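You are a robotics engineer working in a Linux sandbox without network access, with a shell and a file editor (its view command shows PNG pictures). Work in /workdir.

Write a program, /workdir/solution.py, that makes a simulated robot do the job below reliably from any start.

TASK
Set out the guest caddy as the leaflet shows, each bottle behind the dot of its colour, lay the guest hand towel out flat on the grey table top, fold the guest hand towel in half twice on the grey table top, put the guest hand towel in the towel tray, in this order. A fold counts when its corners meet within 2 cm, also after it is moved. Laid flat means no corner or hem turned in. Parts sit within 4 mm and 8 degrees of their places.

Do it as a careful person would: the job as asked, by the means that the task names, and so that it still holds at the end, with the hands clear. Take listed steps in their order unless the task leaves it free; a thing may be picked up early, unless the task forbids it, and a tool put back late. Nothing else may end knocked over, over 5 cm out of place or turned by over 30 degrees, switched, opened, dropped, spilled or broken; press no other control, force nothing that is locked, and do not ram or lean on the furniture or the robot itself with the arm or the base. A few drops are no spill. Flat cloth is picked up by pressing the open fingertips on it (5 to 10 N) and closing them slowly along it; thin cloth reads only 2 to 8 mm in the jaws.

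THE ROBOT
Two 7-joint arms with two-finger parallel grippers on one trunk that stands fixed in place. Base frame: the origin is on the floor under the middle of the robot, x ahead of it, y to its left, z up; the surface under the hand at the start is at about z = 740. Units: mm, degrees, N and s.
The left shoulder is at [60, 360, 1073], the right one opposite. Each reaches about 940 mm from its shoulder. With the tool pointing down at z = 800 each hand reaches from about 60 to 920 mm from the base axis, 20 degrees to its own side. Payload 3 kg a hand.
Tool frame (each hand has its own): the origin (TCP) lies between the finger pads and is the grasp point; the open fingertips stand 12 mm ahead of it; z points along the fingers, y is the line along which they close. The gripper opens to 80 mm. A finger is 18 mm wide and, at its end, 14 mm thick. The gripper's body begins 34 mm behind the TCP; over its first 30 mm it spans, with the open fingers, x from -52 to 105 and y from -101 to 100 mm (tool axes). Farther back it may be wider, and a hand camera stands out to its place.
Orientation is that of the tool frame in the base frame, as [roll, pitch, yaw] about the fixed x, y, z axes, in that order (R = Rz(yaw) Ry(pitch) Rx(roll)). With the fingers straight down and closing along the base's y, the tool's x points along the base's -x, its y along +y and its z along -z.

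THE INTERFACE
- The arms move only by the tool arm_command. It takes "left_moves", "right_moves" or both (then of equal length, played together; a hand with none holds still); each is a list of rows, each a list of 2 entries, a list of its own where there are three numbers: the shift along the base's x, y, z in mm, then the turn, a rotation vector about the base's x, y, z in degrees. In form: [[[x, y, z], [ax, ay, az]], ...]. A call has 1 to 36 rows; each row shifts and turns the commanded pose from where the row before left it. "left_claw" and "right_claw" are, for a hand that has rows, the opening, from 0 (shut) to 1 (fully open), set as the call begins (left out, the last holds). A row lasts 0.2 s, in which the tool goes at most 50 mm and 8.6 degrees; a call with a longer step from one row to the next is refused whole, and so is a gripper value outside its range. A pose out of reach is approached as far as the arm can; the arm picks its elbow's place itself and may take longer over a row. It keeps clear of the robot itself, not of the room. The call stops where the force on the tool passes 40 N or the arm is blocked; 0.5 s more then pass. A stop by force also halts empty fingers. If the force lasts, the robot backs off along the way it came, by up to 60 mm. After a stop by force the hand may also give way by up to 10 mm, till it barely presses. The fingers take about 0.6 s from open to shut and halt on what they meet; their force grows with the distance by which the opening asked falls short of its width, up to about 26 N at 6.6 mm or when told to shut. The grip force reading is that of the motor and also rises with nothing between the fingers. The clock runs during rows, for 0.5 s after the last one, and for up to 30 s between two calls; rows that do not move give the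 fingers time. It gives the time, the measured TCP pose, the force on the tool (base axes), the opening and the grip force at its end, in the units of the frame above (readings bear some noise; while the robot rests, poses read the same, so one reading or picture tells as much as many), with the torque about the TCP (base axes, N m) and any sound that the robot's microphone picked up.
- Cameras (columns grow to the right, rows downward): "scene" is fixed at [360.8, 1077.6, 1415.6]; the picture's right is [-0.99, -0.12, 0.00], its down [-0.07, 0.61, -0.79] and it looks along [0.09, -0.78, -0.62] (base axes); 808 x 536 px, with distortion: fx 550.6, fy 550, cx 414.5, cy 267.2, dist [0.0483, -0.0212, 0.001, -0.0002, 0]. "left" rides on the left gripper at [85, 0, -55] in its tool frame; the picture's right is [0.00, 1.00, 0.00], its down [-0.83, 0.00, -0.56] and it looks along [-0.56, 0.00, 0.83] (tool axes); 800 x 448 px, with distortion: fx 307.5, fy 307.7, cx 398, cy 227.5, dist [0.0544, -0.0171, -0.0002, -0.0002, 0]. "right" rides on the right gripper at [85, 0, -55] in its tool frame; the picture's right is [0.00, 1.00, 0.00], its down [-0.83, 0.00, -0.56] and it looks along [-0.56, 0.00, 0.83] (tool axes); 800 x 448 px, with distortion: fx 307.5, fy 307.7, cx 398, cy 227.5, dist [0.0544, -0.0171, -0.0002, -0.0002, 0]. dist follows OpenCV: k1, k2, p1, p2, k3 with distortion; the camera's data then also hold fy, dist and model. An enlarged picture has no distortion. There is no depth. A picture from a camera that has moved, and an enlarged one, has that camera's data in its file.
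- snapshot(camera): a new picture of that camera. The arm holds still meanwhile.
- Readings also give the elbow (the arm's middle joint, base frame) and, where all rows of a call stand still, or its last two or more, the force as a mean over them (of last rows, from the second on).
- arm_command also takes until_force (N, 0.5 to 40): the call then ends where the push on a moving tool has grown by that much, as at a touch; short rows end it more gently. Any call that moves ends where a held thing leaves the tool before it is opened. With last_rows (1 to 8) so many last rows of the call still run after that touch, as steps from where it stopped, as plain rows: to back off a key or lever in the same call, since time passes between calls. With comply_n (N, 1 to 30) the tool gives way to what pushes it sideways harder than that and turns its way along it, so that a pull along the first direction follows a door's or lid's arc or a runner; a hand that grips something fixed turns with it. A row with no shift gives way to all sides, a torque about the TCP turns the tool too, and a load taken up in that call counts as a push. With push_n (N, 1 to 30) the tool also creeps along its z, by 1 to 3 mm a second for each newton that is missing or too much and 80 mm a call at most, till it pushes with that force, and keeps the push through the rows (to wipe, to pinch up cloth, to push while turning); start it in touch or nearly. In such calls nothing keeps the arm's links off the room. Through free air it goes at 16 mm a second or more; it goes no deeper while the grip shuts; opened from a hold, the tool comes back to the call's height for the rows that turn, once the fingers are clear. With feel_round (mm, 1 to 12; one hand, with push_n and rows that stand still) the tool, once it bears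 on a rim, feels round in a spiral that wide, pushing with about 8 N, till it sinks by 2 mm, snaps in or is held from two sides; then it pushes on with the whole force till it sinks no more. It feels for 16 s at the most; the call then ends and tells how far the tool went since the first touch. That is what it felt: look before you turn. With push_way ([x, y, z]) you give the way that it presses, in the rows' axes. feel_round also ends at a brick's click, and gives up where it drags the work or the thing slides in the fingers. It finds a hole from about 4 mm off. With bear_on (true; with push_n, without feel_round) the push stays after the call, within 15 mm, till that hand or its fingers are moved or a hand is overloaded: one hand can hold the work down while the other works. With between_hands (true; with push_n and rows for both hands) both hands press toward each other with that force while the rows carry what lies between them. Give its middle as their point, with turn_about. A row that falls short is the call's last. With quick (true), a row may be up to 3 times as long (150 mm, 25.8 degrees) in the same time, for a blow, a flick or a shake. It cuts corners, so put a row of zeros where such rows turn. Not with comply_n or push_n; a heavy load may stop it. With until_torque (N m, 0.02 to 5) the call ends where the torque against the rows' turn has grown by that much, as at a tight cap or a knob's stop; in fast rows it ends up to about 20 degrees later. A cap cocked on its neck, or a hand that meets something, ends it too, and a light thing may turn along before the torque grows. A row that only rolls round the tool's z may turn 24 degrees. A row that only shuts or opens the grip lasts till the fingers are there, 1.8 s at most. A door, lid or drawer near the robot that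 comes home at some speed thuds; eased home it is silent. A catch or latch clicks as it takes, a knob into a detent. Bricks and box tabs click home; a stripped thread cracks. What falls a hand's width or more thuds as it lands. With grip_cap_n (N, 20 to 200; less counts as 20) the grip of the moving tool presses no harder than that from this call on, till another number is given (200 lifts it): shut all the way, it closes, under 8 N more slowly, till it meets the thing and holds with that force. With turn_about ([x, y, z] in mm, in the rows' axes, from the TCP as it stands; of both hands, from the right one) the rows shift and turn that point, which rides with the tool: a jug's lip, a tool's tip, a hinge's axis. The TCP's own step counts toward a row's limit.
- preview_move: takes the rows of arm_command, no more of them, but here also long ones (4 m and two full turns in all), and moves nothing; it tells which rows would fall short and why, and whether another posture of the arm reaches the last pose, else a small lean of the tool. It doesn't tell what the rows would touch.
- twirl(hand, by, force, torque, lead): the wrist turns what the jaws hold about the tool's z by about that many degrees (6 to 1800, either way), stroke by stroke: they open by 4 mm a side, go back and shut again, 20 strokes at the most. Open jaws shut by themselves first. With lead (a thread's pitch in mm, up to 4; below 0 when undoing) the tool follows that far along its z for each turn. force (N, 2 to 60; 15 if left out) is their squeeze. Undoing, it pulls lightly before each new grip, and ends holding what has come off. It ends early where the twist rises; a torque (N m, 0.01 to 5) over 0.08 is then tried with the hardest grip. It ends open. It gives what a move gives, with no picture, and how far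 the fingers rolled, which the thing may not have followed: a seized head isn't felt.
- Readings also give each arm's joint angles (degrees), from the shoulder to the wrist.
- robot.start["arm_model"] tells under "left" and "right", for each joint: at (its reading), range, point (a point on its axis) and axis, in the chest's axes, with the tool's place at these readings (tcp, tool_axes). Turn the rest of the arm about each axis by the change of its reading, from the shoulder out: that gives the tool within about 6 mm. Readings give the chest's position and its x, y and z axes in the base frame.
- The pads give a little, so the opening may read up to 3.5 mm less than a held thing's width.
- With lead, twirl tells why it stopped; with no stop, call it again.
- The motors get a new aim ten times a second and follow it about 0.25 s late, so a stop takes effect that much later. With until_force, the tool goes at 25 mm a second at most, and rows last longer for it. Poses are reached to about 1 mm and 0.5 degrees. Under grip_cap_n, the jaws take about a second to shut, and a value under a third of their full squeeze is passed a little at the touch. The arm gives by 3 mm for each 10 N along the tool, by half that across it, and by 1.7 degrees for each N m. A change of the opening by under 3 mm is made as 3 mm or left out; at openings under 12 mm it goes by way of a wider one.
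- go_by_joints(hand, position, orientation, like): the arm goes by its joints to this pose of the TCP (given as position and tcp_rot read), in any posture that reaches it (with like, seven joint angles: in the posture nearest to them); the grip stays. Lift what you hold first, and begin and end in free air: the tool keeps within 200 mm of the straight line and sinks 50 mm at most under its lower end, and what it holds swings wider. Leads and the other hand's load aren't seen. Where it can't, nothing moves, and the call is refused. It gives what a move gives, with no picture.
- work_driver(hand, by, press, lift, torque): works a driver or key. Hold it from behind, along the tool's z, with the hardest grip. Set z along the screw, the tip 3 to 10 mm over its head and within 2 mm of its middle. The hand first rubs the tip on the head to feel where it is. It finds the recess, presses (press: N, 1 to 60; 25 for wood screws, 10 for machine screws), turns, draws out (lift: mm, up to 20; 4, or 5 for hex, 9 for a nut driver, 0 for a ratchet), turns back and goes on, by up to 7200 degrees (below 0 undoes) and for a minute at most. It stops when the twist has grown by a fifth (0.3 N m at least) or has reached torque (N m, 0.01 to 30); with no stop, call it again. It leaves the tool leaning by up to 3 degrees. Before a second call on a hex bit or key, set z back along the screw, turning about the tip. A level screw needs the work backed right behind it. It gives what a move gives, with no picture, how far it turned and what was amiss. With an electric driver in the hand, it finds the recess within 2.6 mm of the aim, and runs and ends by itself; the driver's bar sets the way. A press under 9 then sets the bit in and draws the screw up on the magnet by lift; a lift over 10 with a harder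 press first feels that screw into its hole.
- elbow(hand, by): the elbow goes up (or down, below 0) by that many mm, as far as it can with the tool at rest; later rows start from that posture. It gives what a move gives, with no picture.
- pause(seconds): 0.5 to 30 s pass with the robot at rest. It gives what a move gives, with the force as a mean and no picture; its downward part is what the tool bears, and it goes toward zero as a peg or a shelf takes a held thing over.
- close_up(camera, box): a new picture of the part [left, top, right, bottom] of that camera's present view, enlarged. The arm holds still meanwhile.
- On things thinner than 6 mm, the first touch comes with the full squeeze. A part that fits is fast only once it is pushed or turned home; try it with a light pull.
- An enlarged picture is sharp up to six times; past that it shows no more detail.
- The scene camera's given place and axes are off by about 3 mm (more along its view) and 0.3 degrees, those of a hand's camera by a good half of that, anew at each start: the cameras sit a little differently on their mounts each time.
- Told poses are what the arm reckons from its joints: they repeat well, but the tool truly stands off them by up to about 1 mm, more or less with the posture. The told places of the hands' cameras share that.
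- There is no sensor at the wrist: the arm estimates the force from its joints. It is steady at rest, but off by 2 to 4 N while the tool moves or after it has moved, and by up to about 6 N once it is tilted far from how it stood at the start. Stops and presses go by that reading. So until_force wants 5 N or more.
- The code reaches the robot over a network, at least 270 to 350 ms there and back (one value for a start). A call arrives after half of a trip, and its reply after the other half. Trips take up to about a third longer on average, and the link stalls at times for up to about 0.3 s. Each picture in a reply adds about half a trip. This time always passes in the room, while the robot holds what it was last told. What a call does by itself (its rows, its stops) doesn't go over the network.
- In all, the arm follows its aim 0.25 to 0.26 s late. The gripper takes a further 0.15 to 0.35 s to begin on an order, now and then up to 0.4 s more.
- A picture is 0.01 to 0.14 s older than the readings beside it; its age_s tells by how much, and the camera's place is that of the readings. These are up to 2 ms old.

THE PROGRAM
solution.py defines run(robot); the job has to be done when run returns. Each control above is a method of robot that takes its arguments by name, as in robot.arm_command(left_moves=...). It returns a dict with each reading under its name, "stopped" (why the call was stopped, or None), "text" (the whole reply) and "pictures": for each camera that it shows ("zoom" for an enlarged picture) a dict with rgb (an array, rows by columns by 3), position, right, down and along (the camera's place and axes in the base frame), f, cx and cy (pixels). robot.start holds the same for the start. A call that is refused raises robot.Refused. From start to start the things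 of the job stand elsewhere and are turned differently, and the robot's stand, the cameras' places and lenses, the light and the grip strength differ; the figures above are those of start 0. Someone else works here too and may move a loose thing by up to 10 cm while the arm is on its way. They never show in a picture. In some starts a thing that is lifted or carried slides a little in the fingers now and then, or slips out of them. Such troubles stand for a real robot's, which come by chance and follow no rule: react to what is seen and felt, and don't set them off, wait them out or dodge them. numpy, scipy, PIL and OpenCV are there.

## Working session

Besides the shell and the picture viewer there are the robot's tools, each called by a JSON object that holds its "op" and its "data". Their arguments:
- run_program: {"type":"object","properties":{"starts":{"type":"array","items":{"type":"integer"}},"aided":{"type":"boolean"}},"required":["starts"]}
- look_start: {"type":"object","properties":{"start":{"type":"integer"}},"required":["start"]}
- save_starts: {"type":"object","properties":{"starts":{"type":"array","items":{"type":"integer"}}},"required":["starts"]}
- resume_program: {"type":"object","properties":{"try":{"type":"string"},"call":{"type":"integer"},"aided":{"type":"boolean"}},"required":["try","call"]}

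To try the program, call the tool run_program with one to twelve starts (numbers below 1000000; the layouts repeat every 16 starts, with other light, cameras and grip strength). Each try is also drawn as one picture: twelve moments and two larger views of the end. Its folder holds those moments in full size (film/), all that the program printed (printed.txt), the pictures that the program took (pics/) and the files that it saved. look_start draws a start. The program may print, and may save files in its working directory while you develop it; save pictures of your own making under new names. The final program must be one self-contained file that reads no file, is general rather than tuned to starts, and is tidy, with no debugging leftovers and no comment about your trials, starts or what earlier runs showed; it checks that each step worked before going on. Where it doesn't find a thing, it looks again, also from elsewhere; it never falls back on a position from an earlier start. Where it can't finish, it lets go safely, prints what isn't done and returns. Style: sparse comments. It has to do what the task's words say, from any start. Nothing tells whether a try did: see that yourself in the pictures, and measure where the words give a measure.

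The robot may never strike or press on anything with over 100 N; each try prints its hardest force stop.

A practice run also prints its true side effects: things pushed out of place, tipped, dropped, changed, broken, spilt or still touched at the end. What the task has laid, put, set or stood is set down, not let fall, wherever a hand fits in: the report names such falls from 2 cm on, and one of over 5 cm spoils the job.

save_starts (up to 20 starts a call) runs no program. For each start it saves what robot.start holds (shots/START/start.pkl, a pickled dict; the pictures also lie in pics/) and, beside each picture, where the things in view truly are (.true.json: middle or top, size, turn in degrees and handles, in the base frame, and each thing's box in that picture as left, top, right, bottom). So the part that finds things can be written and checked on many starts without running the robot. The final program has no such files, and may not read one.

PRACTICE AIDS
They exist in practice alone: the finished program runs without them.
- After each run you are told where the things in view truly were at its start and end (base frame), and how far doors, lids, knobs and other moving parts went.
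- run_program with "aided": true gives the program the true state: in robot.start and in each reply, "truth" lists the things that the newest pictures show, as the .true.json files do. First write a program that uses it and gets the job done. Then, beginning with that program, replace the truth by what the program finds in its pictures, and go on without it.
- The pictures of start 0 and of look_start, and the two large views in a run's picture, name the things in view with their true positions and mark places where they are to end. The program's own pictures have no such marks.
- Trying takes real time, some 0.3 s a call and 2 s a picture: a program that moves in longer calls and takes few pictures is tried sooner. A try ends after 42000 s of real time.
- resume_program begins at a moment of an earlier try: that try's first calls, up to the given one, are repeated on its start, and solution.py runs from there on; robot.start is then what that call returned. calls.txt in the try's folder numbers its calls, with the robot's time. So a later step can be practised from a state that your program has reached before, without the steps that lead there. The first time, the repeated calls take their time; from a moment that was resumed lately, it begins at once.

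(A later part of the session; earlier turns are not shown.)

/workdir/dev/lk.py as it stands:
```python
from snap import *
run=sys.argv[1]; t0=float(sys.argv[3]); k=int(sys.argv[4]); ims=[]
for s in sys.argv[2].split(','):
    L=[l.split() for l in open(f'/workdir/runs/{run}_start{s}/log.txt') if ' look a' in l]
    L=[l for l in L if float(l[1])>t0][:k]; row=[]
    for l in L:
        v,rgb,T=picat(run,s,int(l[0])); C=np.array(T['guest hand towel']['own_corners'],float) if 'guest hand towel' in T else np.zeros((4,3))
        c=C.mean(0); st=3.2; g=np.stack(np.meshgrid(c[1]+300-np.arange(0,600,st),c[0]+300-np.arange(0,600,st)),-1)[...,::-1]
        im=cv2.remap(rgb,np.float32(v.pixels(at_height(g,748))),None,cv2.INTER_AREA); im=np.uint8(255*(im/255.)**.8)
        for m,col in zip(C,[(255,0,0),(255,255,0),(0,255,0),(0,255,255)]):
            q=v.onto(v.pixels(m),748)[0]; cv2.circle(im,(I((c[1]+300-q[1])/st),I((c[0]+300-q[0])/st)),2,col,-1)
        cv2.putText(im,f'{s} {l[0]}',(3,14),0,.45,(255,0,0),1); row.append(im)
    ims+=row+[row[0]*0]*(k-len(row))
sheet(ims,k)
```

```bash
cd /workdir; cat src/f_outline.py; cat dev/lt.sh; cat dev/w6.py; cat dev/w0.py
```

```text
# ---------------------------------------------------------------- the towel's outline

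WIDTH, LENGTH, LAYER = 297.0, 411.0, 6.0
Corner = namedtuple("Corner", "at inward angle doubt step")


def line_through(points):
    """The middle, direction and scatter of points along a line."""
    middle = points.mean(0)
    _, spread, axis = np.linalg.svd(points - middle, full_matrices=False)
    return middle, axis[0] * np.sign(axis[0] @ (points[-1] - points[0]) + 1e-9), spread[1] / math.sqrt(len(points))


def crossing(a, u, b, v):
    return a + u * ((b - a) @ left_of(v)) / (u @ left_of(v) + 1e-9)


class Outline:
    """The rim of the towel on the table, anticlockwise in steps of 2 mm, where it lies so many layers deep."""

    def __init__(self, view, layers=1):
        self.points, self.seen, self.area, self.corners = np.zeros((0, 2)), np.zeros(0, bool), 0.0, []
        mask = cv2.morphologyEx(np.uint8(view.mask("purple")) & view.open, cv2.MORPH_CLOSE, np.ones((3, 3)))
        bulk = cv2.morphologyEx(mask, cv2.MORPH_OPEN, np.ones((15, 15)))
        _, pieces = cv2.connectedComponents(mask)
        spots = view.onto(np.argwhere(bulk[::4, ::4])[:, ::-1] * 4, TABLE) if bulk[::4, ::4].any() else np.zeros((0, 2))
        near = pieces[::4, ::4][bulk[::4, ::4] > 0][(np.abs(spots - (560, 50)) < (440, 700)).all(1)]
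        if len(near) < 40:
            return
        large = cv2.resize(np.float32(pieces == np.bincount(near).argmax()), None, fx=3, fy=3)
        rims = cv2.findContours(np.uint8(large > 0.5), cv2.RETR_EXTERNAL, cv2.CHAIN_APPROX_NONE)[0]
        pixels = (max(rims, key=len)[:, 0] - 1) / 3
        high, low = view.onto(pixels, TABLE + LAYER * layers), view.onto(pixels, TABLE + 1)
        sense = np.sign(cv2.contourArea(np.float32(high), True))
        inward = sense * left_of(np.roll(high, -12, 0) - np.roll(high, 12, 0))
        points = np.where(((view.eye[:2] - high) * inward).sum(1, keepdims=True) < 0, low, high)[::int(sense)]
        points = np.mean([np.roll(points, k, 0) for k in range(-3, 4)], 0)
        run = np.cumsum(norm(points - np.roll(points, 1, 0), axis=1))
        at = np.arange(0, run[-1], 2.0)
        self.points = np.column_stack([np.interp(at, run, c) for c in points.T])
        seen = cv2.erode(view.open, np.ones((7, 7)))[view.index(pixels)][::int(sense)]
        self.seen = np.interp(at, run, seen) > 0.99
        self.area = cv2.contourArea(np.float32(self.points)) / (WIDTH * LENGTH)
        self.find_corners()

    def find_corners(self):
        """A corner of the towel is square and sharp, between straight hems; a fold seldom is all that."""
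        points = self.points
        before, after = unit(points - np.roll(points, 10, 0)), unit(np.roll(points, -10, 0) - points)
        bend = np.degrees(np.arctan2((left_of(before) * after).sum(1), (before * after).sum(1)))
        for i in np.flatnonzero((bend > 45) & (bend >= np.max([np.roll(bend, k) for k in range(-10, 11)], 0))):
            arms = [points.take(i + np.arange(*span), 0, mode="wrap") for span in ((-17, -2), (3, 18))]
            if self.seen.take(i + np.arange(-9, 10), mode="wrap").all():
                (a, u, first), (b, v, second) = map(line_through, arms)
                angle, tip = 180 - wrap(heading(v) - heading(u), 90), crossing(a, u, b, v)
                blunt = norm(points.take(i + np.arange(-4, 5), 0, mode="wrap") - tip, axis=1).min()
                doubt = abs(angle - 88) / 15 + blunt / 3 + (first + second) / 1.5
                self.corners.append(Corner(tip if blunt < 6 else points[i], unit(v - u), angle, doubt, i))

    def plain_spot(self, step):
        middle, along, _ = line_through(self.points.take(step + np.arange(-12, 13), 0, mode="wrap"))
        return Corner(middle, left_of(along), 180.0, 3.5, step % len(self.points))

    def hems(self):
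        """(doubt, first end, second end) for stretches of the rim that may be a short hem, likeliest first."""
        pairs, found = list(itertools.permutations(self.corners, 2)), []
        for corner in self.corners:
            pairs += [(corner, self.plain_spot(corner.step + 140)), (self.plain_spot(corner.step - 140), corner)]
        for a, b in pairs:
            chord, rim = norm(a.at - b.at), 2 * ((b.step - a.step) % len(self.points))
            if 190 < chord < 420:
                misfit = min(abs(rim - WIDTH), abs(rim - LENGTH) + 30) / 20 + (rim - chord) / 40
                found.append((a.doubt + b.doubt + misfit, a, b))
        return sorted(found, key=lambda hem: hem[0])

    @property
    def middle(self):
        return (self.points.min(0) + self.points.max(0)) / 2

    def inside(self, xy):
        return cv2.pointPolygonTest(np.float32(self.points), tuple(xy), True)

    def square_corner(self, xy, yaw, within):
        """Where the outermost layers near xy end, for a corner that points toward yaw; None if it isn't in view."""
        near = np.flatnonzero(norm(self.points - xy, axis=1) < within)
        if not len(near):
            return None
        tip = near[np.argmax(self.points[near] @ way(yaw))]
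        steps = tip + np.arange(-14, 15)
        rim, normals = self.points.take(steps, 0, mode="wrap"), way(yaw + vec(-45, 45))
        corner = (rim @ normals.T).max(0) @ normals
        good = self.seen.take(steps[7:-7], mode="wrap").all() and norm(corner - self.points[tip]) < 19
        return corner if good else None

    def quad(self, ahead=0.0):
        """Looking that way, the corners at the far right, far left, near left and near right; None if it has no four."""
        yaws = wrap(cv2.minAreaRect(np.float32(self.points))[2], ahead, 90) + vec(-45, 45, 135, 225)
        corners = [self.square_corner(self.middle, yaw, LENGTH) for yaw in yaws]
        return None if any(corner is None for corner in corners) else np.array(corners)

    def end_corners(self, ahead):
        quad = self.quad(ahead)
        return [Corner(quad[i], unit(unit(quad[[i - 1, i + 1]] - quad[i]).sum(0)), 90.0, 0.0, 0) for i in (0, 1)]

    def is_rectangle(self, depth, width, slack, ahead=0.0):
        quad = self.quad(ahead)
        if quad is None:
            return False
        lengths = norm(quad - np.roll(quad, 1, 0), axis=1)
        filled = self.area * WIDTH * LENGTH / cv2.contourArea(np.float32(quad))
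        return np.abs(lengths - [depth, width] * 2).max() < slack and abs(filled - 1) < 0.07


def top_corner(view, near, normals, layers):
    """The corner of the uppermost layer: going outward along either normal, it ends at the first dark line."""
    steps, ends = np.arange(-70.0, 36.0), vec(-25, -25)
    for k in (0, 1, 0, 1):
        beside = ends[1 - k] - np.arange(7, 24, 2)
        spots = near + steps[:, None, None] * normals[k] + beside[:, None] * normals[1 - k]
        pixels = np.float32(view.pixels(at_height(spots, TABLE + LAYER * layers)))
        profile = np.log(cv2.remap(np.float32(view.image[..., 0]), pixels, None, cv2.INTER_LINEAR).clip(0.02))
        dark = np.flatnonzero(np.median(profile[:-4] - profile[4:], 1) > 0.14)
        if not len(dark):
            return None
        ends[k] = steps[dark[0] + 3]
    return near + ends @ normals
#!/bin/bash
# lt.sh RUN STARTS... : condensed towel logs
r=$1; shift
for s in "$@"; do echo "== $s"; sed 's/\.0\b//g; s/  */ /g; s/, /,/g; s/; the commanded.*//; s/-> None//; s/Pinch(layers=1,//; s/\],\[/|/g; s/\[\[/[/g; s/\]\]/]/g; s/stopped in row//; s/out of reach,approached as far as the arm can//' runs/${r}_start$s/log.txt | grep -v "${X:-^zzz}" | cut -c1-${W:-170}; done
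def axes_of(T,o):
    q=o.quad(T.hem_end); i=int(T.sideways>0); X=unit(q[0]-q[3]+q[1]-q[2]); return q[i],np.array([X,T.sideways*left_of(X)])
def state(T,N):
    C=tw()[T.order]; return [I([*(N@(c-C[0])[:2]),c[2]-740]) for c in C],spreadof(C[:,:2])
def above(T,c,N,floor):
    b=T.bench; hand=HANDS[int(c[1]<-70)]; b.park(OTHER[hand]); tgt=vec(c-5*N.sum(0),floor+15)
    cost,pose=min(((strain(hand,p)+.3*abs(p[3]-b.arms.pose(hand)[3])/3,p) for k in (-N[0],-N[1],-N.sum(0)) for p in [looking(tgt,200,easy_yaw(hand,c,heading(k)+180),0)]),key=cost_of)
    b.arms.travel(hand,pose,850,gap=80); T.gauge(hand,c,N,4); return hand
def best(T,hand,opts,gap):
    bl=T.bench.blocks(hollow=True)
    cost,p=min(((strain(hand,p)+.3*norm(p[4:])+.05*abs(p[3]-T.arms.pose(hand)[3])+crowding(moved(p,z=2),gap,bl,room=4),p) for p in opts),key=cost_of)
    return p if cost<math.inf else None
def down(T,hand,p,gap):
    A=T.arms; A.travel(hand,moved(p,z=45),850,gap=gap); A.move(hand,p,step=8,until_force=8); return A.pose(hand)[2]<p[2]+3
def trial(T,hand,kind,N,floor,k):
    A=T.arms; C=tw()[T.order]; L=C[:,:2]@N.T; X,Y=N; at=lambda x,y:x*X+y*Y; u=floor-TABLE
    if kind in('nudge','nudge2'):
        gap=0 if kind=='nudge' else 70; m=rnd.choice([3,-3])-6*k; x=L[2,0]-14-gap/2; y0=L[:,1].max()+3+9+1.5; y1=L[3,1]+3+9+m
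        p=best(T,hand,[tips_at(at(x,y0),floor+7,easy_yaw(hand,C[0],heading(s*Y)),a*Y+r*X) for s in(1,-1) for a in(0,-10,10) for r in((0,-15,15) if not gap else(0,))],gap)
        if p is None: return 'no room'
        if down(T,hand,p,gap): A.move(hand,moved(p,(y1-y0)*Y),moved(p,(y1-y0)*Y),step=3); A.move(hand,moved(p,(y1-y0+6)*Y,10),moved(p,z=60),step=10)
        else: A.move(hand,moved(p,z=60)); return 'blocked'
        return m
    if kind=='pat':
        p=best(T,hand,[tips_at(at(L[3,0]-16,L[3,1]-12),floor+16,easy_yaw(hand,C[0],heading(s*Y)),a*Y+r*X) for s in(1,-1) for a in(0,-15,15) for r in(0,-15,15)],0)
        if p is None: return 'no room'
        A.travel(hand,moved(p,z=45),850,gap=0); A.move(hand,p,step=5,until_force=6); A.move(hand,moved(p,z=60),step=15); return
    P={'pin':PACKET._replace(from_side=16,clearance=7),'shift':TOP_HALF._replace(from_side=20),'pull':Pinch(4,1,44,50,18.5,20,40)}[kind]
    if kind=='pull': P=P._replace(clearance=14); edge=at(*(L[3]+3)); u+=3.5
    else: edge=at(L[2,0]+3,L[2:,1].max()+3)
    p=best(T,hand,[moved(pinching(hand,edge-(s<0)*2*P.from_side*X,-s*X,-Y,P,a),z=u) for s in(1,-1) for a in range(-24,25,12)],P.gap)
    if p is None: return 'no room'
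    A.travel(hand,moved(p,z=80),850,gap=80)
    if kind=='pin':
        if down(T,hand,moved(p,z=10),P.gap):
            A.move(hand,moved(p,z=-ARM_GIVE),step=2); m=rnd.choice([3,-5])-6*k; d=np.clip(L[2,1]-L[3,1]-m+7,8,45)
            A.command({hand:[[(-d/4*vec(Y,0)).tolist(),[0,0,0]]]*2+[STILL]*2},P.gap-d); T.release([hand],P.gap); return m
        return T.release([hand])
    if not T.pinch({hand:p},P): return 'miss'
    d=vec(0,12) if kind=='pull' else (L[0]+L[1]-L[2]-L[3])/2
    q=A.pose(hand); A.move(hand,moved(q,z=8),moved(q,at(*d),8),moved(q,at(*d),4),step=4); T.release([hand],P.gap+6); return I(d)
def square_up(T,o,floor):
    tray=floor>TABLE
    if not o.is_rectangle(*SHAPES[2],T.hem_end): twlog('no packet'); return False
    c,N=axes_of(T,o); F=T.bench.tray
    log(SPY.n,SPY.t,'TRAY' if tray else 'ERR2',*state(T,N),sides(o,T.hem_end),*([I(N@(o.middle-F[:2,3])),I(wrap(heading(N[0])-heading(F[:,0]),0,180))] if tray else []))
    hand=above(T,c,N,floor)
    if spreadof(tw()[:,:2])>45: return False
    if tray or rnd.random()<.5:
        kind=rnd.choice(['nudge']*4+['nudge2','pin','pin','pull'])
        for k,kind in [(0,'pat')]*(rnd.random()<.3)+[(0,kind),(1,kind),(0,'shift')]:
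            L=tw()[T.order][:,:2]@N.T
            if kind=='shift' and norm(L[0]+L[1]-L[2]-L[3])<12 or k and (L[2,1]-L[3,1]<11 or kind=='pull'): continue
            c0=tw()[T.order[0]]; r=trial(T,hand,kind,N,floor,k); above(T,c,N,floor)
            log(SPY.n,SPY.t,'TRIAL',kind,k,r,*state(T,N),'L1 moved',I(N@(tw()[T.order[0]]-c0)[:2]))
    return not tray
Towel.square_up=square_up
_ff=Towel.first_fold
def first_fold(T,o):
    global SET_ASIDE
    C=tw(); i=np.argsort(C[:,0]); B,A=(sorted(j,key=lambda k:-C[k,1]*T.sideways) for j in(i[:2],i[2:])); T.order=[A[0],B[0],B[1],A[1]]
    SET_ASIDE=rnd.choice([(4.,14.),(7.,16.)]); r=_ff(T,o); C=tw()[T.order]
    log(SPY.n,SPY.t,'ERR1',SET_ASIDE,r,I(C[1]-C[0]),I(C[2]-C[3]))
    if r and not NOTE.get('peeled') and rnd.random()<(.25 if SPY.t<300 else 0): NOTE['peeled']=1; return 0
    return r
Towel.first_fold=first_fold
_lk=Towel.look
def look(T,layers=1):
    if SPY.t>LIMIT: raise GiveUp('time')
    o=_lk(T,layers); twlog(f'look a{o.area:.2f} {sides(o,T.hem_end)}'); return o
Towel.look=look
LIMIT=760
FULL=[(681,420),(592,119),(646,365),(393,395),(603,386)]
_run=run
@guarded
def run(robot):
    global LIMIT
    trace_towel(); trace(Caddy,'set_out',args=False); trace(Caddy,'put_in')
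    t=SPY.truth.get('towel tray')
    if t and any(norm(vec(t['centre'][:2])-f)<6 for f in FULL):
        LIMIT=850; log('FULL'); return _run(robot)
    b=Bench(robot); b.get_bearings(); loose(b); T=Towel(b)
    try: T.put_away()
    except GiveUp as e: log('GIVEUP',e)
import random
rnd=random.SystemRandom()
def tw():
    t=SPY.truth.get('guest hand towel'); return np.array(t['own_corners'],float) if t else np.zeros((4,3))
def twlog(tag):
    t=SPY.truth.get('guest hand towel')
    log(SPY.n,SPY.t,tag,*((np.int32(t['own_corners']).tolist(),t['lies_open'],t['top_z']) if t else ()))
def jaw(A,h): return [np.int32(carry(np.linalg.inv(A.frame(h)),x).round()).tolist() for x in tw() if norm(x-A.frame(h)[:3,3])<55 and x[2]>765]
def who(c,C):
    d=norm(C[:,:2]-c.at,axis=1); return int(d.argmin()) if d.min()<14 else '-'
def heights(A,h,inw):
    F=A.frame(h); g=A.gap(h); t=carry(F,[(0,g/2+3,12),(0,-g/2-3,12)]); t=t[np.argsort(-t[:,:2]@inw)]; return (t[:,2]-740).round(1).tolist()
def I(x): return np.int32(np.round(x)).tolist()
NOTE={}
def trace_towel():
    trace(Towel,'choose_site',lambda s:f'{s.near} {s.far} {s.sideways} edge {s.bench.edge:.0f}')
    trace(Towel,'pinch',lambda s,p,g:f'L{g.layers}/{g.taken} d{g.depth} gap{[NOTE.pop("gap"+h,None) for h in p]} {[NOTE.pop(h,None) for h in p]} pitch{[I(p[h][4:]@way(p[h][3])) for h in p]} at{[I(p[h][:2]) for h in p]}',False)
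    trace(Towel,'pleat',lambda s,p:f'{[s.arms.gap(h) for h in p]} {[I(s.arms.pose(h)) for h in p]}',False)
    for n in ('put_down','drag','shake_out','scatter','transfer','draw_aside'): trace(Towel,n,args=False)
    trace(Towel,'draw_taut')
    fq=Towel.squeeze
    def squeeze(s,inward,pinch):
        for h in inward: NOTE[h]=heights(s.arms,h,inward[h]),I(s.arms.now[h+'_contact_force'][2])
        fq(s,inward,pinch)
        for h in inward: NOTE['gap'+h]=s.arms.gap(h)
    Towel.squeeze=squeeze
    f=Towel.sight
    def sight(s,c,o,l,w):
        r=f(s,c,o,l,w); C=tw()
        if w==25 or not r: log(SPY.n,' sight',w,r and [I(r[h]-c[h]) for h in r],'jaw',[jaw(s.arms,h) for h in HANDS],[s.arms.gap(h) for h in HANDS])
        return r
    Towel.sight=sight
    g=Towel.spread
    def spread(s,o):
        log('   hems',' '.join(f'{who(a,tw())}{who(b,tw())}:{d:.1f}' for d,a,b in o.hems()[:4])); return g(s,o)
    Towel.spread=spread
    fg=Towel.gauge
    def gauge(s,hand,target,normals,layers):
        r=fg(s,hand,target,normals,layers); C=tw(); C=C[norm(C[:,:2]-target,axis=1)<70]; C=C[np.argsort(C[:,2])]
        log(SPY.n,' gauge',hand[0],layers,r and (I(r[0]),I(r[1])),'truth low..top',[I(normals@(c[:2]-target))+[int(c[2]-740)] for c in C]); return r
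    Towel.gauge=gauge
def sides(o,a=0):
    q=o.quad(a); return q is not None and I(norm(q-np.roll(q,1,0),axis=1))
def loose(b):
    b.rest=[Block(t['centre'],t['foot_top_z'][1],vec(t['size'][:2])/2,t['yaw']) for n,t in SPY.truth.items() if n in NAMES.values() and 'brush' not in n or n=='toothbrush rest']
def flat(T,rounds=6):
    for k in range(rounds+1):
        o=T.look(); twlog(f'look a{o.area:.2f} {sides(o)}')
        if o.is_rectangle(*SHAPES[0]): return o
        if k<rounds: T.spread(o)
def spreadof(C): return I(max(norm(a-b) for a in C for b in C))
def trayerr(b):
    t=SPY.truth.get('towel tray')
    return t and b.tray is not None and (I(b.tray[:2,3]-t['centre'][:2]),I(wrap(heading(b.tray[:,0])-t['yaw']-90,0,180)))
```

```bash
cd /workdir; grep -hE "ERR1|INSP|ERR2|TRAY" runs/030_start*/log.txt | cut -c1-200 | head -80
```

```text
65 157.0 ERR1 1 [1, 10, 8] [14, 18, 16]
97 227.7 INSP table [11, 22] [[0, 11, 9], [9, 17, 14], [2, -7, 37]] 25 [205, 158, 209, 146] tug 1.1
113 256.6 INSP table [5, 19] [[-1, 11, 9], [8, 17, 14], [7, -1, 28]] 19 [204, 158, 212, 146] tug 1.1
113 256.6 ERR2 True 18.2 [[-1, 11, 9], [8, 17, 14], [7, -1, 28]] 19 redone 0
138 303.5 INSP tray [4, 19] [[-2, 7, 15], [15, 6, 16], [14, -14, 25]] 26 [211, 153, 210, 151] tug 0.7
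154 332.8 INSP tray [3, 11] [[-1, 7, 15], [15, 6, 17], [13, -4, 26]] 17 [207, 153, 209, 152] tug 0.7
154 332.8 TRAY True 10.6 [[-1, 7, 15], [15, 6, 17], [13, -4, 26]] 17 redone 0
158 342.5 INSP tray [3, 11] [[-1, 7, 15], [15, 6, 17], [13, -4, 26]] 17 [214, 160, 218, 156] tug 0.7
50 115.8 ERR1 0 [2, 12, 8] [10, 20, 20]
97 231.2 ERR1 0 [-1, 14, 7] [16, 19, 16]
144 338.7 ERR1 0 [-1, 14, 8] [22, 19, 15]
192 454.7 ERR1 0 [-2, 14, 9] [-2, 16, 18]
239 557.2 ERR1 1 [-1, 10, 12] [8, 16, 14]
88 227.4 ERR1 1 [0, 9, 4] [-5, 15, 19]
121 301.9 INSP table [2, 20] [[-1, 10, 8], [-1, 16, 13], [0, -1, 28]] 17 [207, 161, 208, 147] tug 0.7
137 328.6 INSP table [2, 21] [[-1, 10, 8], [-1, 15, 13], [4, -4, 20]] 20 [206, 160, 207, 149] tug 0.7
153 354.5 INSP table [2, 19] [[-2, 9, 7], [-3, 6, 13], [3, -10, 32]] 20 [207, 153, 212, 148] tug 0.7
153 354.5 ERR2 True 18.1 [[-2, 9, 7], [-3, 6, 13], [3, -10, 32]] 20 redone 0
178 403.1 INSP tray [2, 22] [[2, 7, 14], [2, 14, 21], [2, -8, 26]] 22 [207, 160, 209, 151] tug 1.1
194 431.6 INSP tray [6, 19] [[3, 8, 14], [0, -11, 19], [0, -12, 48]] 20 [209, 152, 214, 152] tug 1.1
210 461.0 INSP tray [3, 63] [[2, 8, 15], [4, -26, 22], [-2, -18, 65]] 34 [209, 142, 217, 154] tug 1.1
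210 461.0 TRAY False 61.9 [[2, 8, 15], [4, -26, 22], [-2, -18, 65]] 34 redone 1
214 468.3 INSP tray [3, 63] [[2, 8, 15], [4, -26, 22], [-2, -18, 65]] 34 [215, 150, 216, 160] tug 1.1
53 126.5 ERR1 1 [-2, 10, 8] [8, 9, 5]
85 199.7 INSP table [12, 20] [[-3, 8, 8], [0, 22, 13], [-11, 4, 30]] 22 [209, 159, 203, 149] tug 0.7
101 226.2 INSP table [6, 14] [[-2, 8, 8], [1, 21, 13], [-1, 9, 28]] 21 [210, 155, 206, 149] tug 0.7
101 226.2 ERR2 True 14.6 [[-2, 8, 8], [1, 21, 13], [-1, 9, 28]] 21 redone 0
126 276.0 INSP tray [2, 16] [[5, 4, 14], [10, 15, 20], [8, 0, 27]] 18 [213, 158, 207, 151] tug 0.7
126 276.0 TRAY True 14.9 [[5, 4, 14], [10, 15, 20], [8, 0, 27]] 18 redone 0
130 284.4 INSP tray [2, 16] [[5, 4, 14], [10, 15, 20], [8, 0, 27]] 18 [217, 164, 214, 155] tug 0.7
56 132.3 ERR1 1 [-4, 8, 10] [7, 11, 13]
86 198.6 INSP table [3, 19] [[-4, 9, 8], [1, 23, 11], [-4, 8, 28]] 23 [211, 159, 204, 147] tug 1.1
86 198.6 ERR2 True 17.9 [[-4, 9, 8], [1, 23, 11], [-4, 8, 28]] 23 redone 0
111 249.6 INSP tray [1, 18] [[3, 10, 15], [8, 18, 20], [4, 3, 27]] 20 [208, 158, 209, 150] tug 0.7
111 249.6 TRAY True 17.1 [[3, 10, 15], [8, 18, 20], [4, 3, 27]] 20 redone 0
115 262.9 INSP tray [1, 19] [[3, 10, 15], [8, 18, 20], [4, 3, 27]] 20 [221, 164, 216, 156] tug 0.7
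197 468.5 ERR1 0 [-8, 14, 13] [16, 21, 3]
53 125.2 ERR1 0 [-51, 17, 27] [-48, 23, 12]
190 472.7 ERR1 1 [-9, 6, 6] [-4, 15, 0]
221 541.9 INSP table [2, 17] [[-10, 6, 9], [0, 13, 22], [6, -1, 18]] 17 [210, 156, 212, 153] tug 0.7
221 541.9 ERR2 True 15.8 [[-10, 6, 9], [0, 13, 22], [6, -1, 18]] 17 redone 1
246 590.1 INSP tray [2, 11] [[3, 1, 14], [14, 4, 17], [19, -7, 22]] 20 [214, 151, 201, 152] tug 0.7
246 590.1 TRAY True 9.8 [[3, 1, 14], [14, 4, 17], [19, -7, 22]] 20 redone 1
250 601.0 INSP tray [1, 11] [[3, 1, 14], [14, 4, 17], [19, -7, 22]] 20 [218, 158, 205, 157] tug 0.7
50 117.4 ERR1 1 [2, 12, 7] [7, 16, 17]
81 192.7 INSP table [13, 22] [[2, 11, 8], [8, 26, 15], [-2, 5, 30]] 27 [209, 163, 208, 148] tug 1.1
97 222.2 INSP table [5, 17] [[3, 11, 8], [8, 25, 14], [8, 8, 30]] 26 [209, 159, 213, 149] tug 1.1
97 222.2 ERR2 True 17.0 [[3, 11, 8], [8, 25, 14], [8, 8, 30]] 26 redone 0
122 270.5 INSP tray [3, 17] [[-4, 9, 13], [10, 18, 15], [9, 0, 26]] 20 [209, 158, 206, 151] tug 1.1
122 270.5 TRAY True 16.0 [[-4, 9, 13], [10, 18, 15], [9, 0, 26]] 20 redone 0
126 282.8 INSP tray [4, 17] [[-4, 9, 13], [10, 18, 15], [9, 0, 26]] 20 [220, 163, 215, 157] tug 1.1
208 494.7 ERR1 0 [-3, 9, 12] [34, 30, -7]
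51 116.4 ERR1 1 [2, 14, 5] [4, 17, 14]
81 183.8 INSP table [9, 19] [[2, 13, 7], [7, 14, 24], [2, -1, 28]] 16 [205, 159, 210, 148] tug 0.7
97 211.4 INSP table [2, 17] [[2, 11, 7], [6, 12, 14], [8, -2, 21]] 14 [206, 156, 213, 148] tug 0.7
97 211.4 ERR2 True 16.0 [[2, 11, 7], [6, 12, 14], [8, -2, 21]] 14 redone 0
122 262.7 INSP tray [4, 21] [[-3, 10, 13], [13, 7, 19], [11, -13, 25]] 27 [213, 154, 212, 151] tug 0.7
138 295.8 INSP tray [3, 22] [[-3, -3, 15], [11, 0, 18], [10, -21, 48]] 23 [213, 148, 223, 153] tug 0.7
154 329.0 INSP tray [9, 24] [[-3, -40, 14], [12, -13, 26], [6, -27, 64]] 40 [212, 133, 232, 154] tug 0.7
154 329.0 TRAY False 24.6 [[-3, -40, 14], [12, -13, 26], [6, -27, 64]] 40 redone 1
170 367.2 INSP tray [26, -14] [[-31, -13, 15], [-57, 15, 11], [-42, 8, 38]] 59 [211, 129, 189, 134] tug 0.7
170 476.0 ERR1 0 [-2, 15, 7] [11, 21, 3]
242 643.0 ERR1 1 [-3, 12, 7] [13, 15, 2]
56 134.7 ERR1 1 [-2, 13, 6] [6, 21, 15]
91 212.6 INSP table [6, 16] [[-2, 13, 9], [3, 21, 13], [-3, 6, 34]] 21 [207, 160, 206, 146] tug 1.1
91 212.6 ERR2 True 16.4 [[-2, 13, 9], [3, 21, 13], [-3, 6, 34]] 21 redone 0
116 261.6 INSP tray [2, 17] [[-5, 12, 13], [-2, 18, 18], [-2, 1, 29]] 18 [207, 161, 208, 153] tug 1.1
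116 261.6 TRAY True 16.0 [[-5, 12, 13], [-2, 18, 18], [-2, 1, 29]] 18 redone 0
120 274.3 INSP tray [2, 18] [[-5, 12, 13], [-2, 18, 18], [-2, 1, 29]] 18 [214, 168, 214, 159] tug 1.1
```

```bash
cd /workdir/dev; python lk.py 030 115,124,118 280 8; cp a.png a1.png; python lk.py 030 123,126,116 0 8; cp a.png a2.png; cd ..; X="gauge\|sight" W=200 dev/lt.sh 030 123 | head -40
```

```text
== 123
7 13.6 choose_site  [372.8 -28.1] [572.8 -28.1] 1 edge 337 cpu4
9 24.9 look a0.31 [187,193,186,235] [631,-81,743|697,-11,743|682,72,743|441,40,752] 0.29 809
 hems 23:4.9 3-:6.3 -2:6.6 23:6.8
 STOP 15 45.2  20 (left hand): the force on the tool changed by as much as was asked
17 51.3 pleat -> True [6.7] [618,46,762,0,0,0] 
22 70.4 shake_out  
25 81.4 look a0.34 [408,50,411,74] [724,128,746|651,-26,743|461,-161,743|620,-35,758] 0.35 797
 hems 2-:7.4 2-:7.6 0-:7.9 -0:7.9
34 102.2 pinch -> True L1/1 d34 gap[4.8,4.8] [([5.7,3.2],5),([7.3,4.9],7)] pitch[12,12] at[454,-143|650,-17] 
 lay short
 STOP 36 111.1  23 (right hand): the force on the tool changed by as much as was asked
36 111.1 draw_taut 110.00 -> 146.36 
43 132.8 look a0.41 [110,393,108,406] [522,166,743|449,74,766|462,-193,758|423,-116,743] 0.4 784
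 hems 2-:6.5 --:7.6 -2:8 --:8.2
 STOP 48 152.1  20 (left hand): the force on the tool changed by as much as was asked
50 157.5 pleat -> True [9] [428,-52,761,-180,0,0] 
54 165.8 drag -> True 
57 177.8 look a0.35 [136,333,111,331] [528,192,743|443,121,766|445,-105,756|419,-24,743] 0.34 788
 hems 2-:6 20:6.4 --:7 -2:7.4
66 199.1 pinch -> True L1/1 d34 gap[5,5.9] [([7.6,5.2],12),([8.5,5.7],18)] pitch[12,0] at[436,-83|505,131] 
 lay short
70 213.4 draw_taut 110.00 -> 186.50 
77 234.8 look a0.53 False [461,174,796|586,83,743|377,-206,754|597,-41,751] 0.52 796
 hems 23:6 23:6.1 3-:6.9 --:7.8
86 255.2 pinch -> True L1/1 d34 gap[3.4,3.6] [([5.9,3.3],14),([5.7,3.5],3)] pitch[0,12] at[400,-194|577,-38] 
 lay short
 STOP 88 263.4  14 (left hand): the force on the tool changed by as much as was asked
88 263.4 draw_taut 110.00 -> 128.75 
95 285.1 look a0.60 [245,307,245,300] [636,106,747|627,-191,743|384,-180,758|396,112,757] 0.61 763
 hems 10:2.4 32:4.3 03:5.4 1-:5.6
102 311.4 pleat -> True [4.5] [561,-33,756,0,0,0] 
106 319.9 drag -> True 
109 330.5 look a0.46 [220,306,233,207] [613,40,746|619,-135,743|389,-180,757|404,112,755] 0.45 785
 hems 32:4.3 3-:5.8 03:6.4 21:6.7
118 350.7 pinch -> True L1/1 d34 gap[7.3,7.6] [([7.9,5.1],18),([8.5,5.8],19)] pitch[0,0] at[412,94|398,-172] 
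 lay short
 STOP 121 358.5  13 (right hand): the force on the tool changed by as much as was asked
121 358.5 draw_taut 122.00 -> 140.64 
128 381 look a0.37 False [406,203,743|579,-7,743|394,-155,754|412,123,790] 0.37 792
```

View /workdir/dev/a1.png

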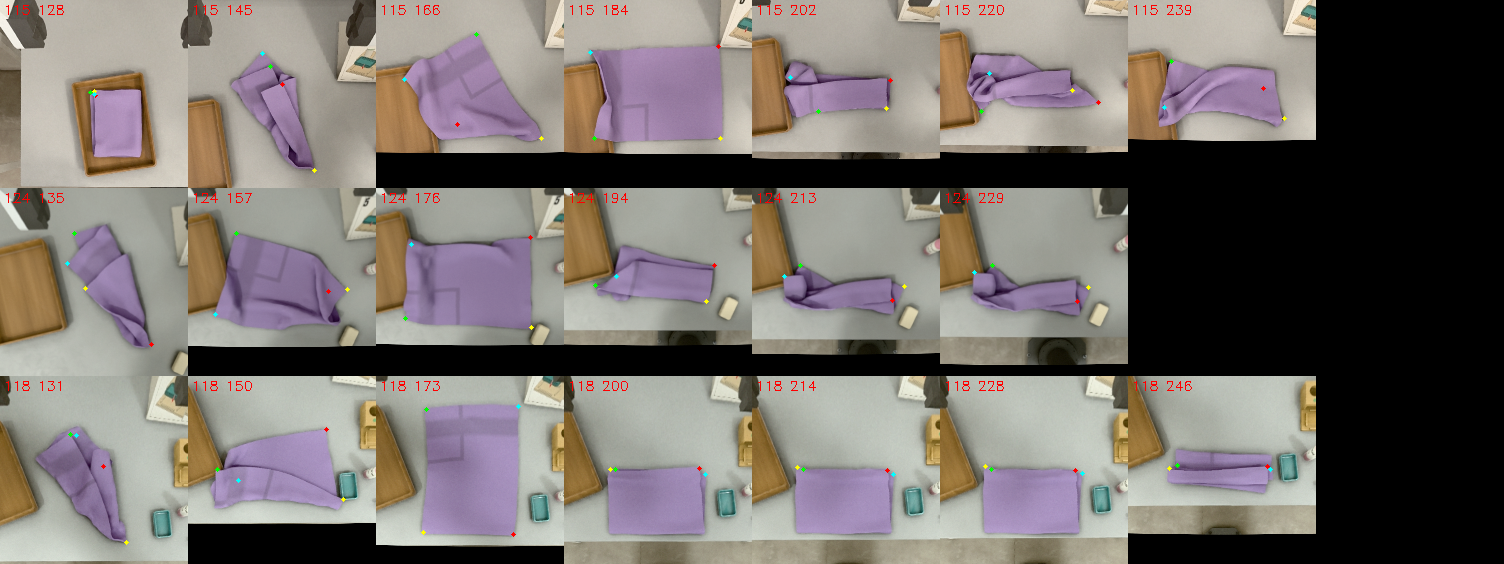

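View /workdir/dev/a2.png

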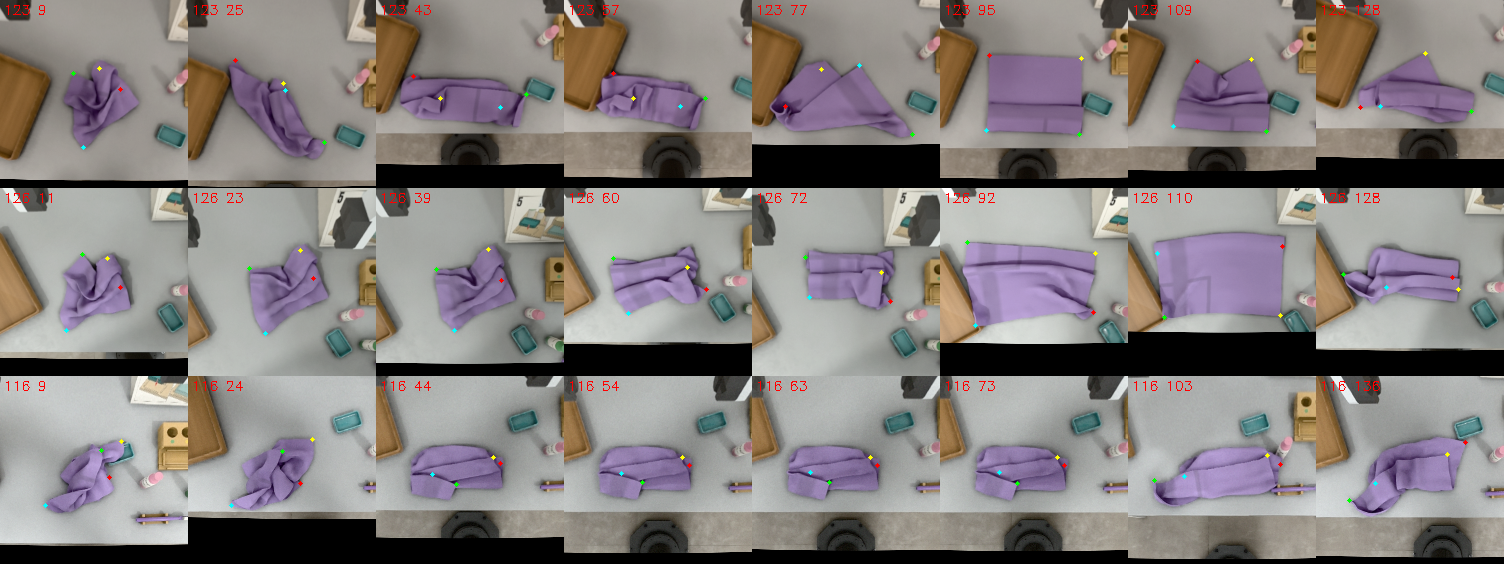

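```bash
cd /workdir; for s in 112 113 114 115 118 119 121 122 123 124; do echo "== $s $(grep choose_site runs/030_start$s/log.txt | head -1 | cut -d' ' -f4-)"; grep -B7 ERR1 runs/030_start$s/log.txt | grep -E "sight 25|gauge|ERR1" | sed 's/, /,/g; s/truth low..top//; s/\.0\b//g' | cut -c1-120; done
```

```text
== 112 -> None  [363.2 285.8] [603.2 245.8] 1 edge 287 cpu3
58  sight 25 [[0,1],[0,1]] jaw [[[14,1,11]],[[16,2,15]]] [4.5,4.8]
64  gauge l 2 ([-1,10],[2,9])  [[-1,-3,3],[1,7,11]]
65  gauge r 2 ([8,-16],[9,0])  [[-2,-1,3],[12,-18,19]]
65 157 ERR1 1 [1,10,8] [14,18,16]
== 113 -> None  [422.  68.] [622.  68.] 1 edge 386 cpu4
44  sight 25 [[0,0],[0,0]] jaw [[[16,-2,12]],[[4,1,10]]] [4.6,4.6]
49  gauge l 2 ([0,11],[2,11])  [[-2,-2,3],[0,10,11]]
50  gauge r 2 ([15,-19],[12,-2])  [[5,-6,3],[15,-26,23]]
50 115.8 ERR1 0 [2,12,8] [10,20,20]
91  sight 25 [[1,-1],[-1,0]] jaw [[[15,-2,12]],[[15,1,11]]] [4.6,4.6]
96  gauge l 2 ([-1,12],[2,12])  [[0,-3,3],[-1,11,10]]
97  gauge r 2 ([21,-21],[16,-3])  [[7,-6,3],[22,-26,19]]
97 231.2 ERR1 0 [-1,14,7] [16,19,16]
138  sight 25 [[2,-1],[-1,0]] jaw [[[15,-1,12]],[[16,0,10]]] [4.6,4.6]
143  gauge l 2 ([-1,12],[2,12])  [[0,-3,3],[-1,11,11]]
144  gauge r 2 ([20,-20],[10,0])  [[1,-4,3],[22,-25,18]]
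144 338.7 ERR1 0 [-1,14,8] [22,19,15]
186  sight 25 [[1,-1],[-2,0]] jaw [[[15,0,13]],[[15,1,11]]] [4.6,4.6]
191  gauge l 2 ([-1,11],[3,10])  [[1,-3,3],[-2,10,12]]
192  gauge r 2 ([-66,-17],[2,-1])  [[1,-4,3],[-2,-20,21]]
192 454.7 ERR1 0 [-2,14,9] [-2,16,18]
233  sight 25 [[1,0],[0,0]] jaw [[[15,-1,13]],[[13,0,11]]] [4.6,4.6]
238  gauge l 2 ([-2,9],[3,9])  [[0,-3,3],[-2,7,15]]
239  gauge r 2 ([8,-19],[9,-1])  [[2,-5,3],[9,-21,17]]
239 557.2 ERR1 1 [-1,10,12] [8,16,14]
== 114 -> None  [309.9  77.5] [589.9  77.5] 1 edge 178 cpu4
82  sight 25 [[0,-1],[0,-1]] jaw [[[13,-4,3]],[[13,1,10]]] [8.1,4.5]
87  gauge l 2 ([-3,8],[0,10])  [[-1,-4,3],[-1,5,7]]
88  gauge r 2 ([-12,-14],[0,-1])  [[-3,-2,3],[-8,-17,22]]
88 227.4 ERR1 1 [0,9,4] [-5,15,19]
== 115 -> None  [404.1 216.5] [604.1 176.5] 1 edge 288 cpu3
47  sight 25 [[0,1],[0,0]] jaw [[[13,-1,-3]],[[15,0,-3]]] [3.1,3.4]
52  gauge l 2 ([1,6],[4,6])  [[2,-6,3],[0,4,11]]
53  gauge r 2 ([6,-13],[5,-1])  [[-5,-3,3],[3,-12,8]]
53 126.5 ERR1 1 [-2,10,8] [8,9,5]
== 118 -> None  [415.8  22.6] [615.8  22.6] 1 edge 388 cpu3
50  sight 25 [[2,-2],[-1,-1]] jaw [[[16,1,-4]],[[16,3,12]]] [3.1,4.5]
55  gauge l 2 ([-8,5],[-2,5])  [[0,-3,3],[-4,5,13]]
56  gauge r 2 ([-1,-9],[-2,3])  [[-5,4,3],[1,-8,16]]
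56 132.3 ERR1 1 [-4,8,10] [7,11,13]
191  sight 25 [[2,-1],[0,0]] jaw [[[13,0,12]],[[17,1,7]]] [4.2,4.2]
196  gauge l 2 ([-10,9],[3,8])  [[3,-4,5],[-5,10,18]]
197  gauge r 2 ([13,-21],[6,0])  [[0,0,3],[15,-21,6]]
197 468.5 ERR1 0 [-8,14,13] [16,21,3]
== 119 -> None  [355.7 121.2] [555.7 121.2] 1 edge 336 cpu5
47  sight 25 [[3,-3],[-2,0]] jaw [[[14,-1,3]],[[18,0,14]]] [3.3,4.5]
52  gauge l 2 ([-59,6],[6,-1])  [[6,-6,3],[-47,6,30]]
53  gauge r 2 ([-59,-16],[3,0])  [[1,-1,3],[-49,-20,15]]
53 125.2 ERR1 0 [-51,17,27] [-48,23,12]
184  sight 25 [[7,7],[9,7]] jaw [[[16,-1,4]],[[16,0,-7]]] [3.3,3.3]
189  gauge l 2 ([-8,6],[5,8])  [[3,-1,3],[-6,5,9]]
190  gauge r 2 ([-9,-11],[-2,2])  [[-7,1,10],[-10,-14,10]]
190 472.7 ERR1 1 [-9,6,6] [-4,15,0]
== 121 -> None  [365.6  36.6] [565.6  36.6] 1 edge 338 cpu5
44  sight 25 [[0,0],[-1,0]] jaw [[[10,0,12]],[[15,1,13]]] [4.6,4.8]
49  gauge l 2 ([0,12],[1,11])  [[-1,-4,3],[1,8,10]]
50  gauge r 2 ([-6,-14],[-3,1])  [[-9,1,3],[-2,-15,20]]
50 117.4 ERR1 1 [2,12,7] [7,16,17]
201  sight 25 [[0,0],[-1,1]] jaw [[[7,0,12]],[[13,0,-4]]] [4.1,3.2]
207  gauge l 2 ([-5,11],[2,11])  [[2,-4,3],[-1,5,15]]
208  gauge r 2 ([31,-25],[33,-26])  [[30,-30,3],[-3,1,10]]
208 494.7 ERR1 0 [-3,9,12] [34,30,-7]
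== 122 -> None  [422.   44.9] [622.   44.9] 1 edge 387 cpu3
45  sight 25 [[1,-1],[1,0]] jaw [[[18,-1,13]],[[11,1,10]]] [4.4,4.8]
50  gauge l 2 ([2,8],[3,8])  [[0,-5,3],[2,9,8]]
51  gauge r 2 ([-1,-12],[0,4])  [[-5,1,3],[-1,-16,17]]
51 116.4 ERR1 1 [2,14,5] [4,17,14]
== 123 -> None  [372.8 -28.1] [572.8 -28.1] 1 edge 337 cpu4
164  sight 25 [[1,0],[0,1]] jaw [[[22,0,-4]],[[8,1,-4]]] [3.1,2.8]
169  gauge l 2 ([2,12],[5,12])  [[3,-4,3],[1,11,10]]
170  gauge r 2 ([9,-23],[8,1])  [[-3,-2,3],[8,-23,6]]
170 476 ERR1 0 [-2,15,7] [11,21,3]
236  sight 25 [[1,0],[-1,0]] jaw [[[20,1,-3]],[[8,0,-12]]] [3.6,3.1]
241  gauge l 2 ([-4,11],[1,11])  [[-1,-3,3],[-4,9,10]]
242  gauge r 2 ([5,-15],[7,0])  [[-8,-1,3],[5,-17,5]]
242 643 ERR1 1 [-3,12,7] [13,15,2]
== 124 -> None  [371.9 176.1] [611.9 176.1] 1 edge 288 cpu3
50  sight 25 [[2,-1],[-2,0]] jaw [[[9,0,7]],[[14,3,11]]] [3,3.7]
55  gauge l 2 ([-6,11],[0,11])  [[-2,-6,3],[-4,7,9]]
56  gauge r 2 ([8,-17],[8,4])  [[3,3,3],[8,-18,18]]
56 134.7 ERR1 1 [-2,13,6] [6,21,15]
```

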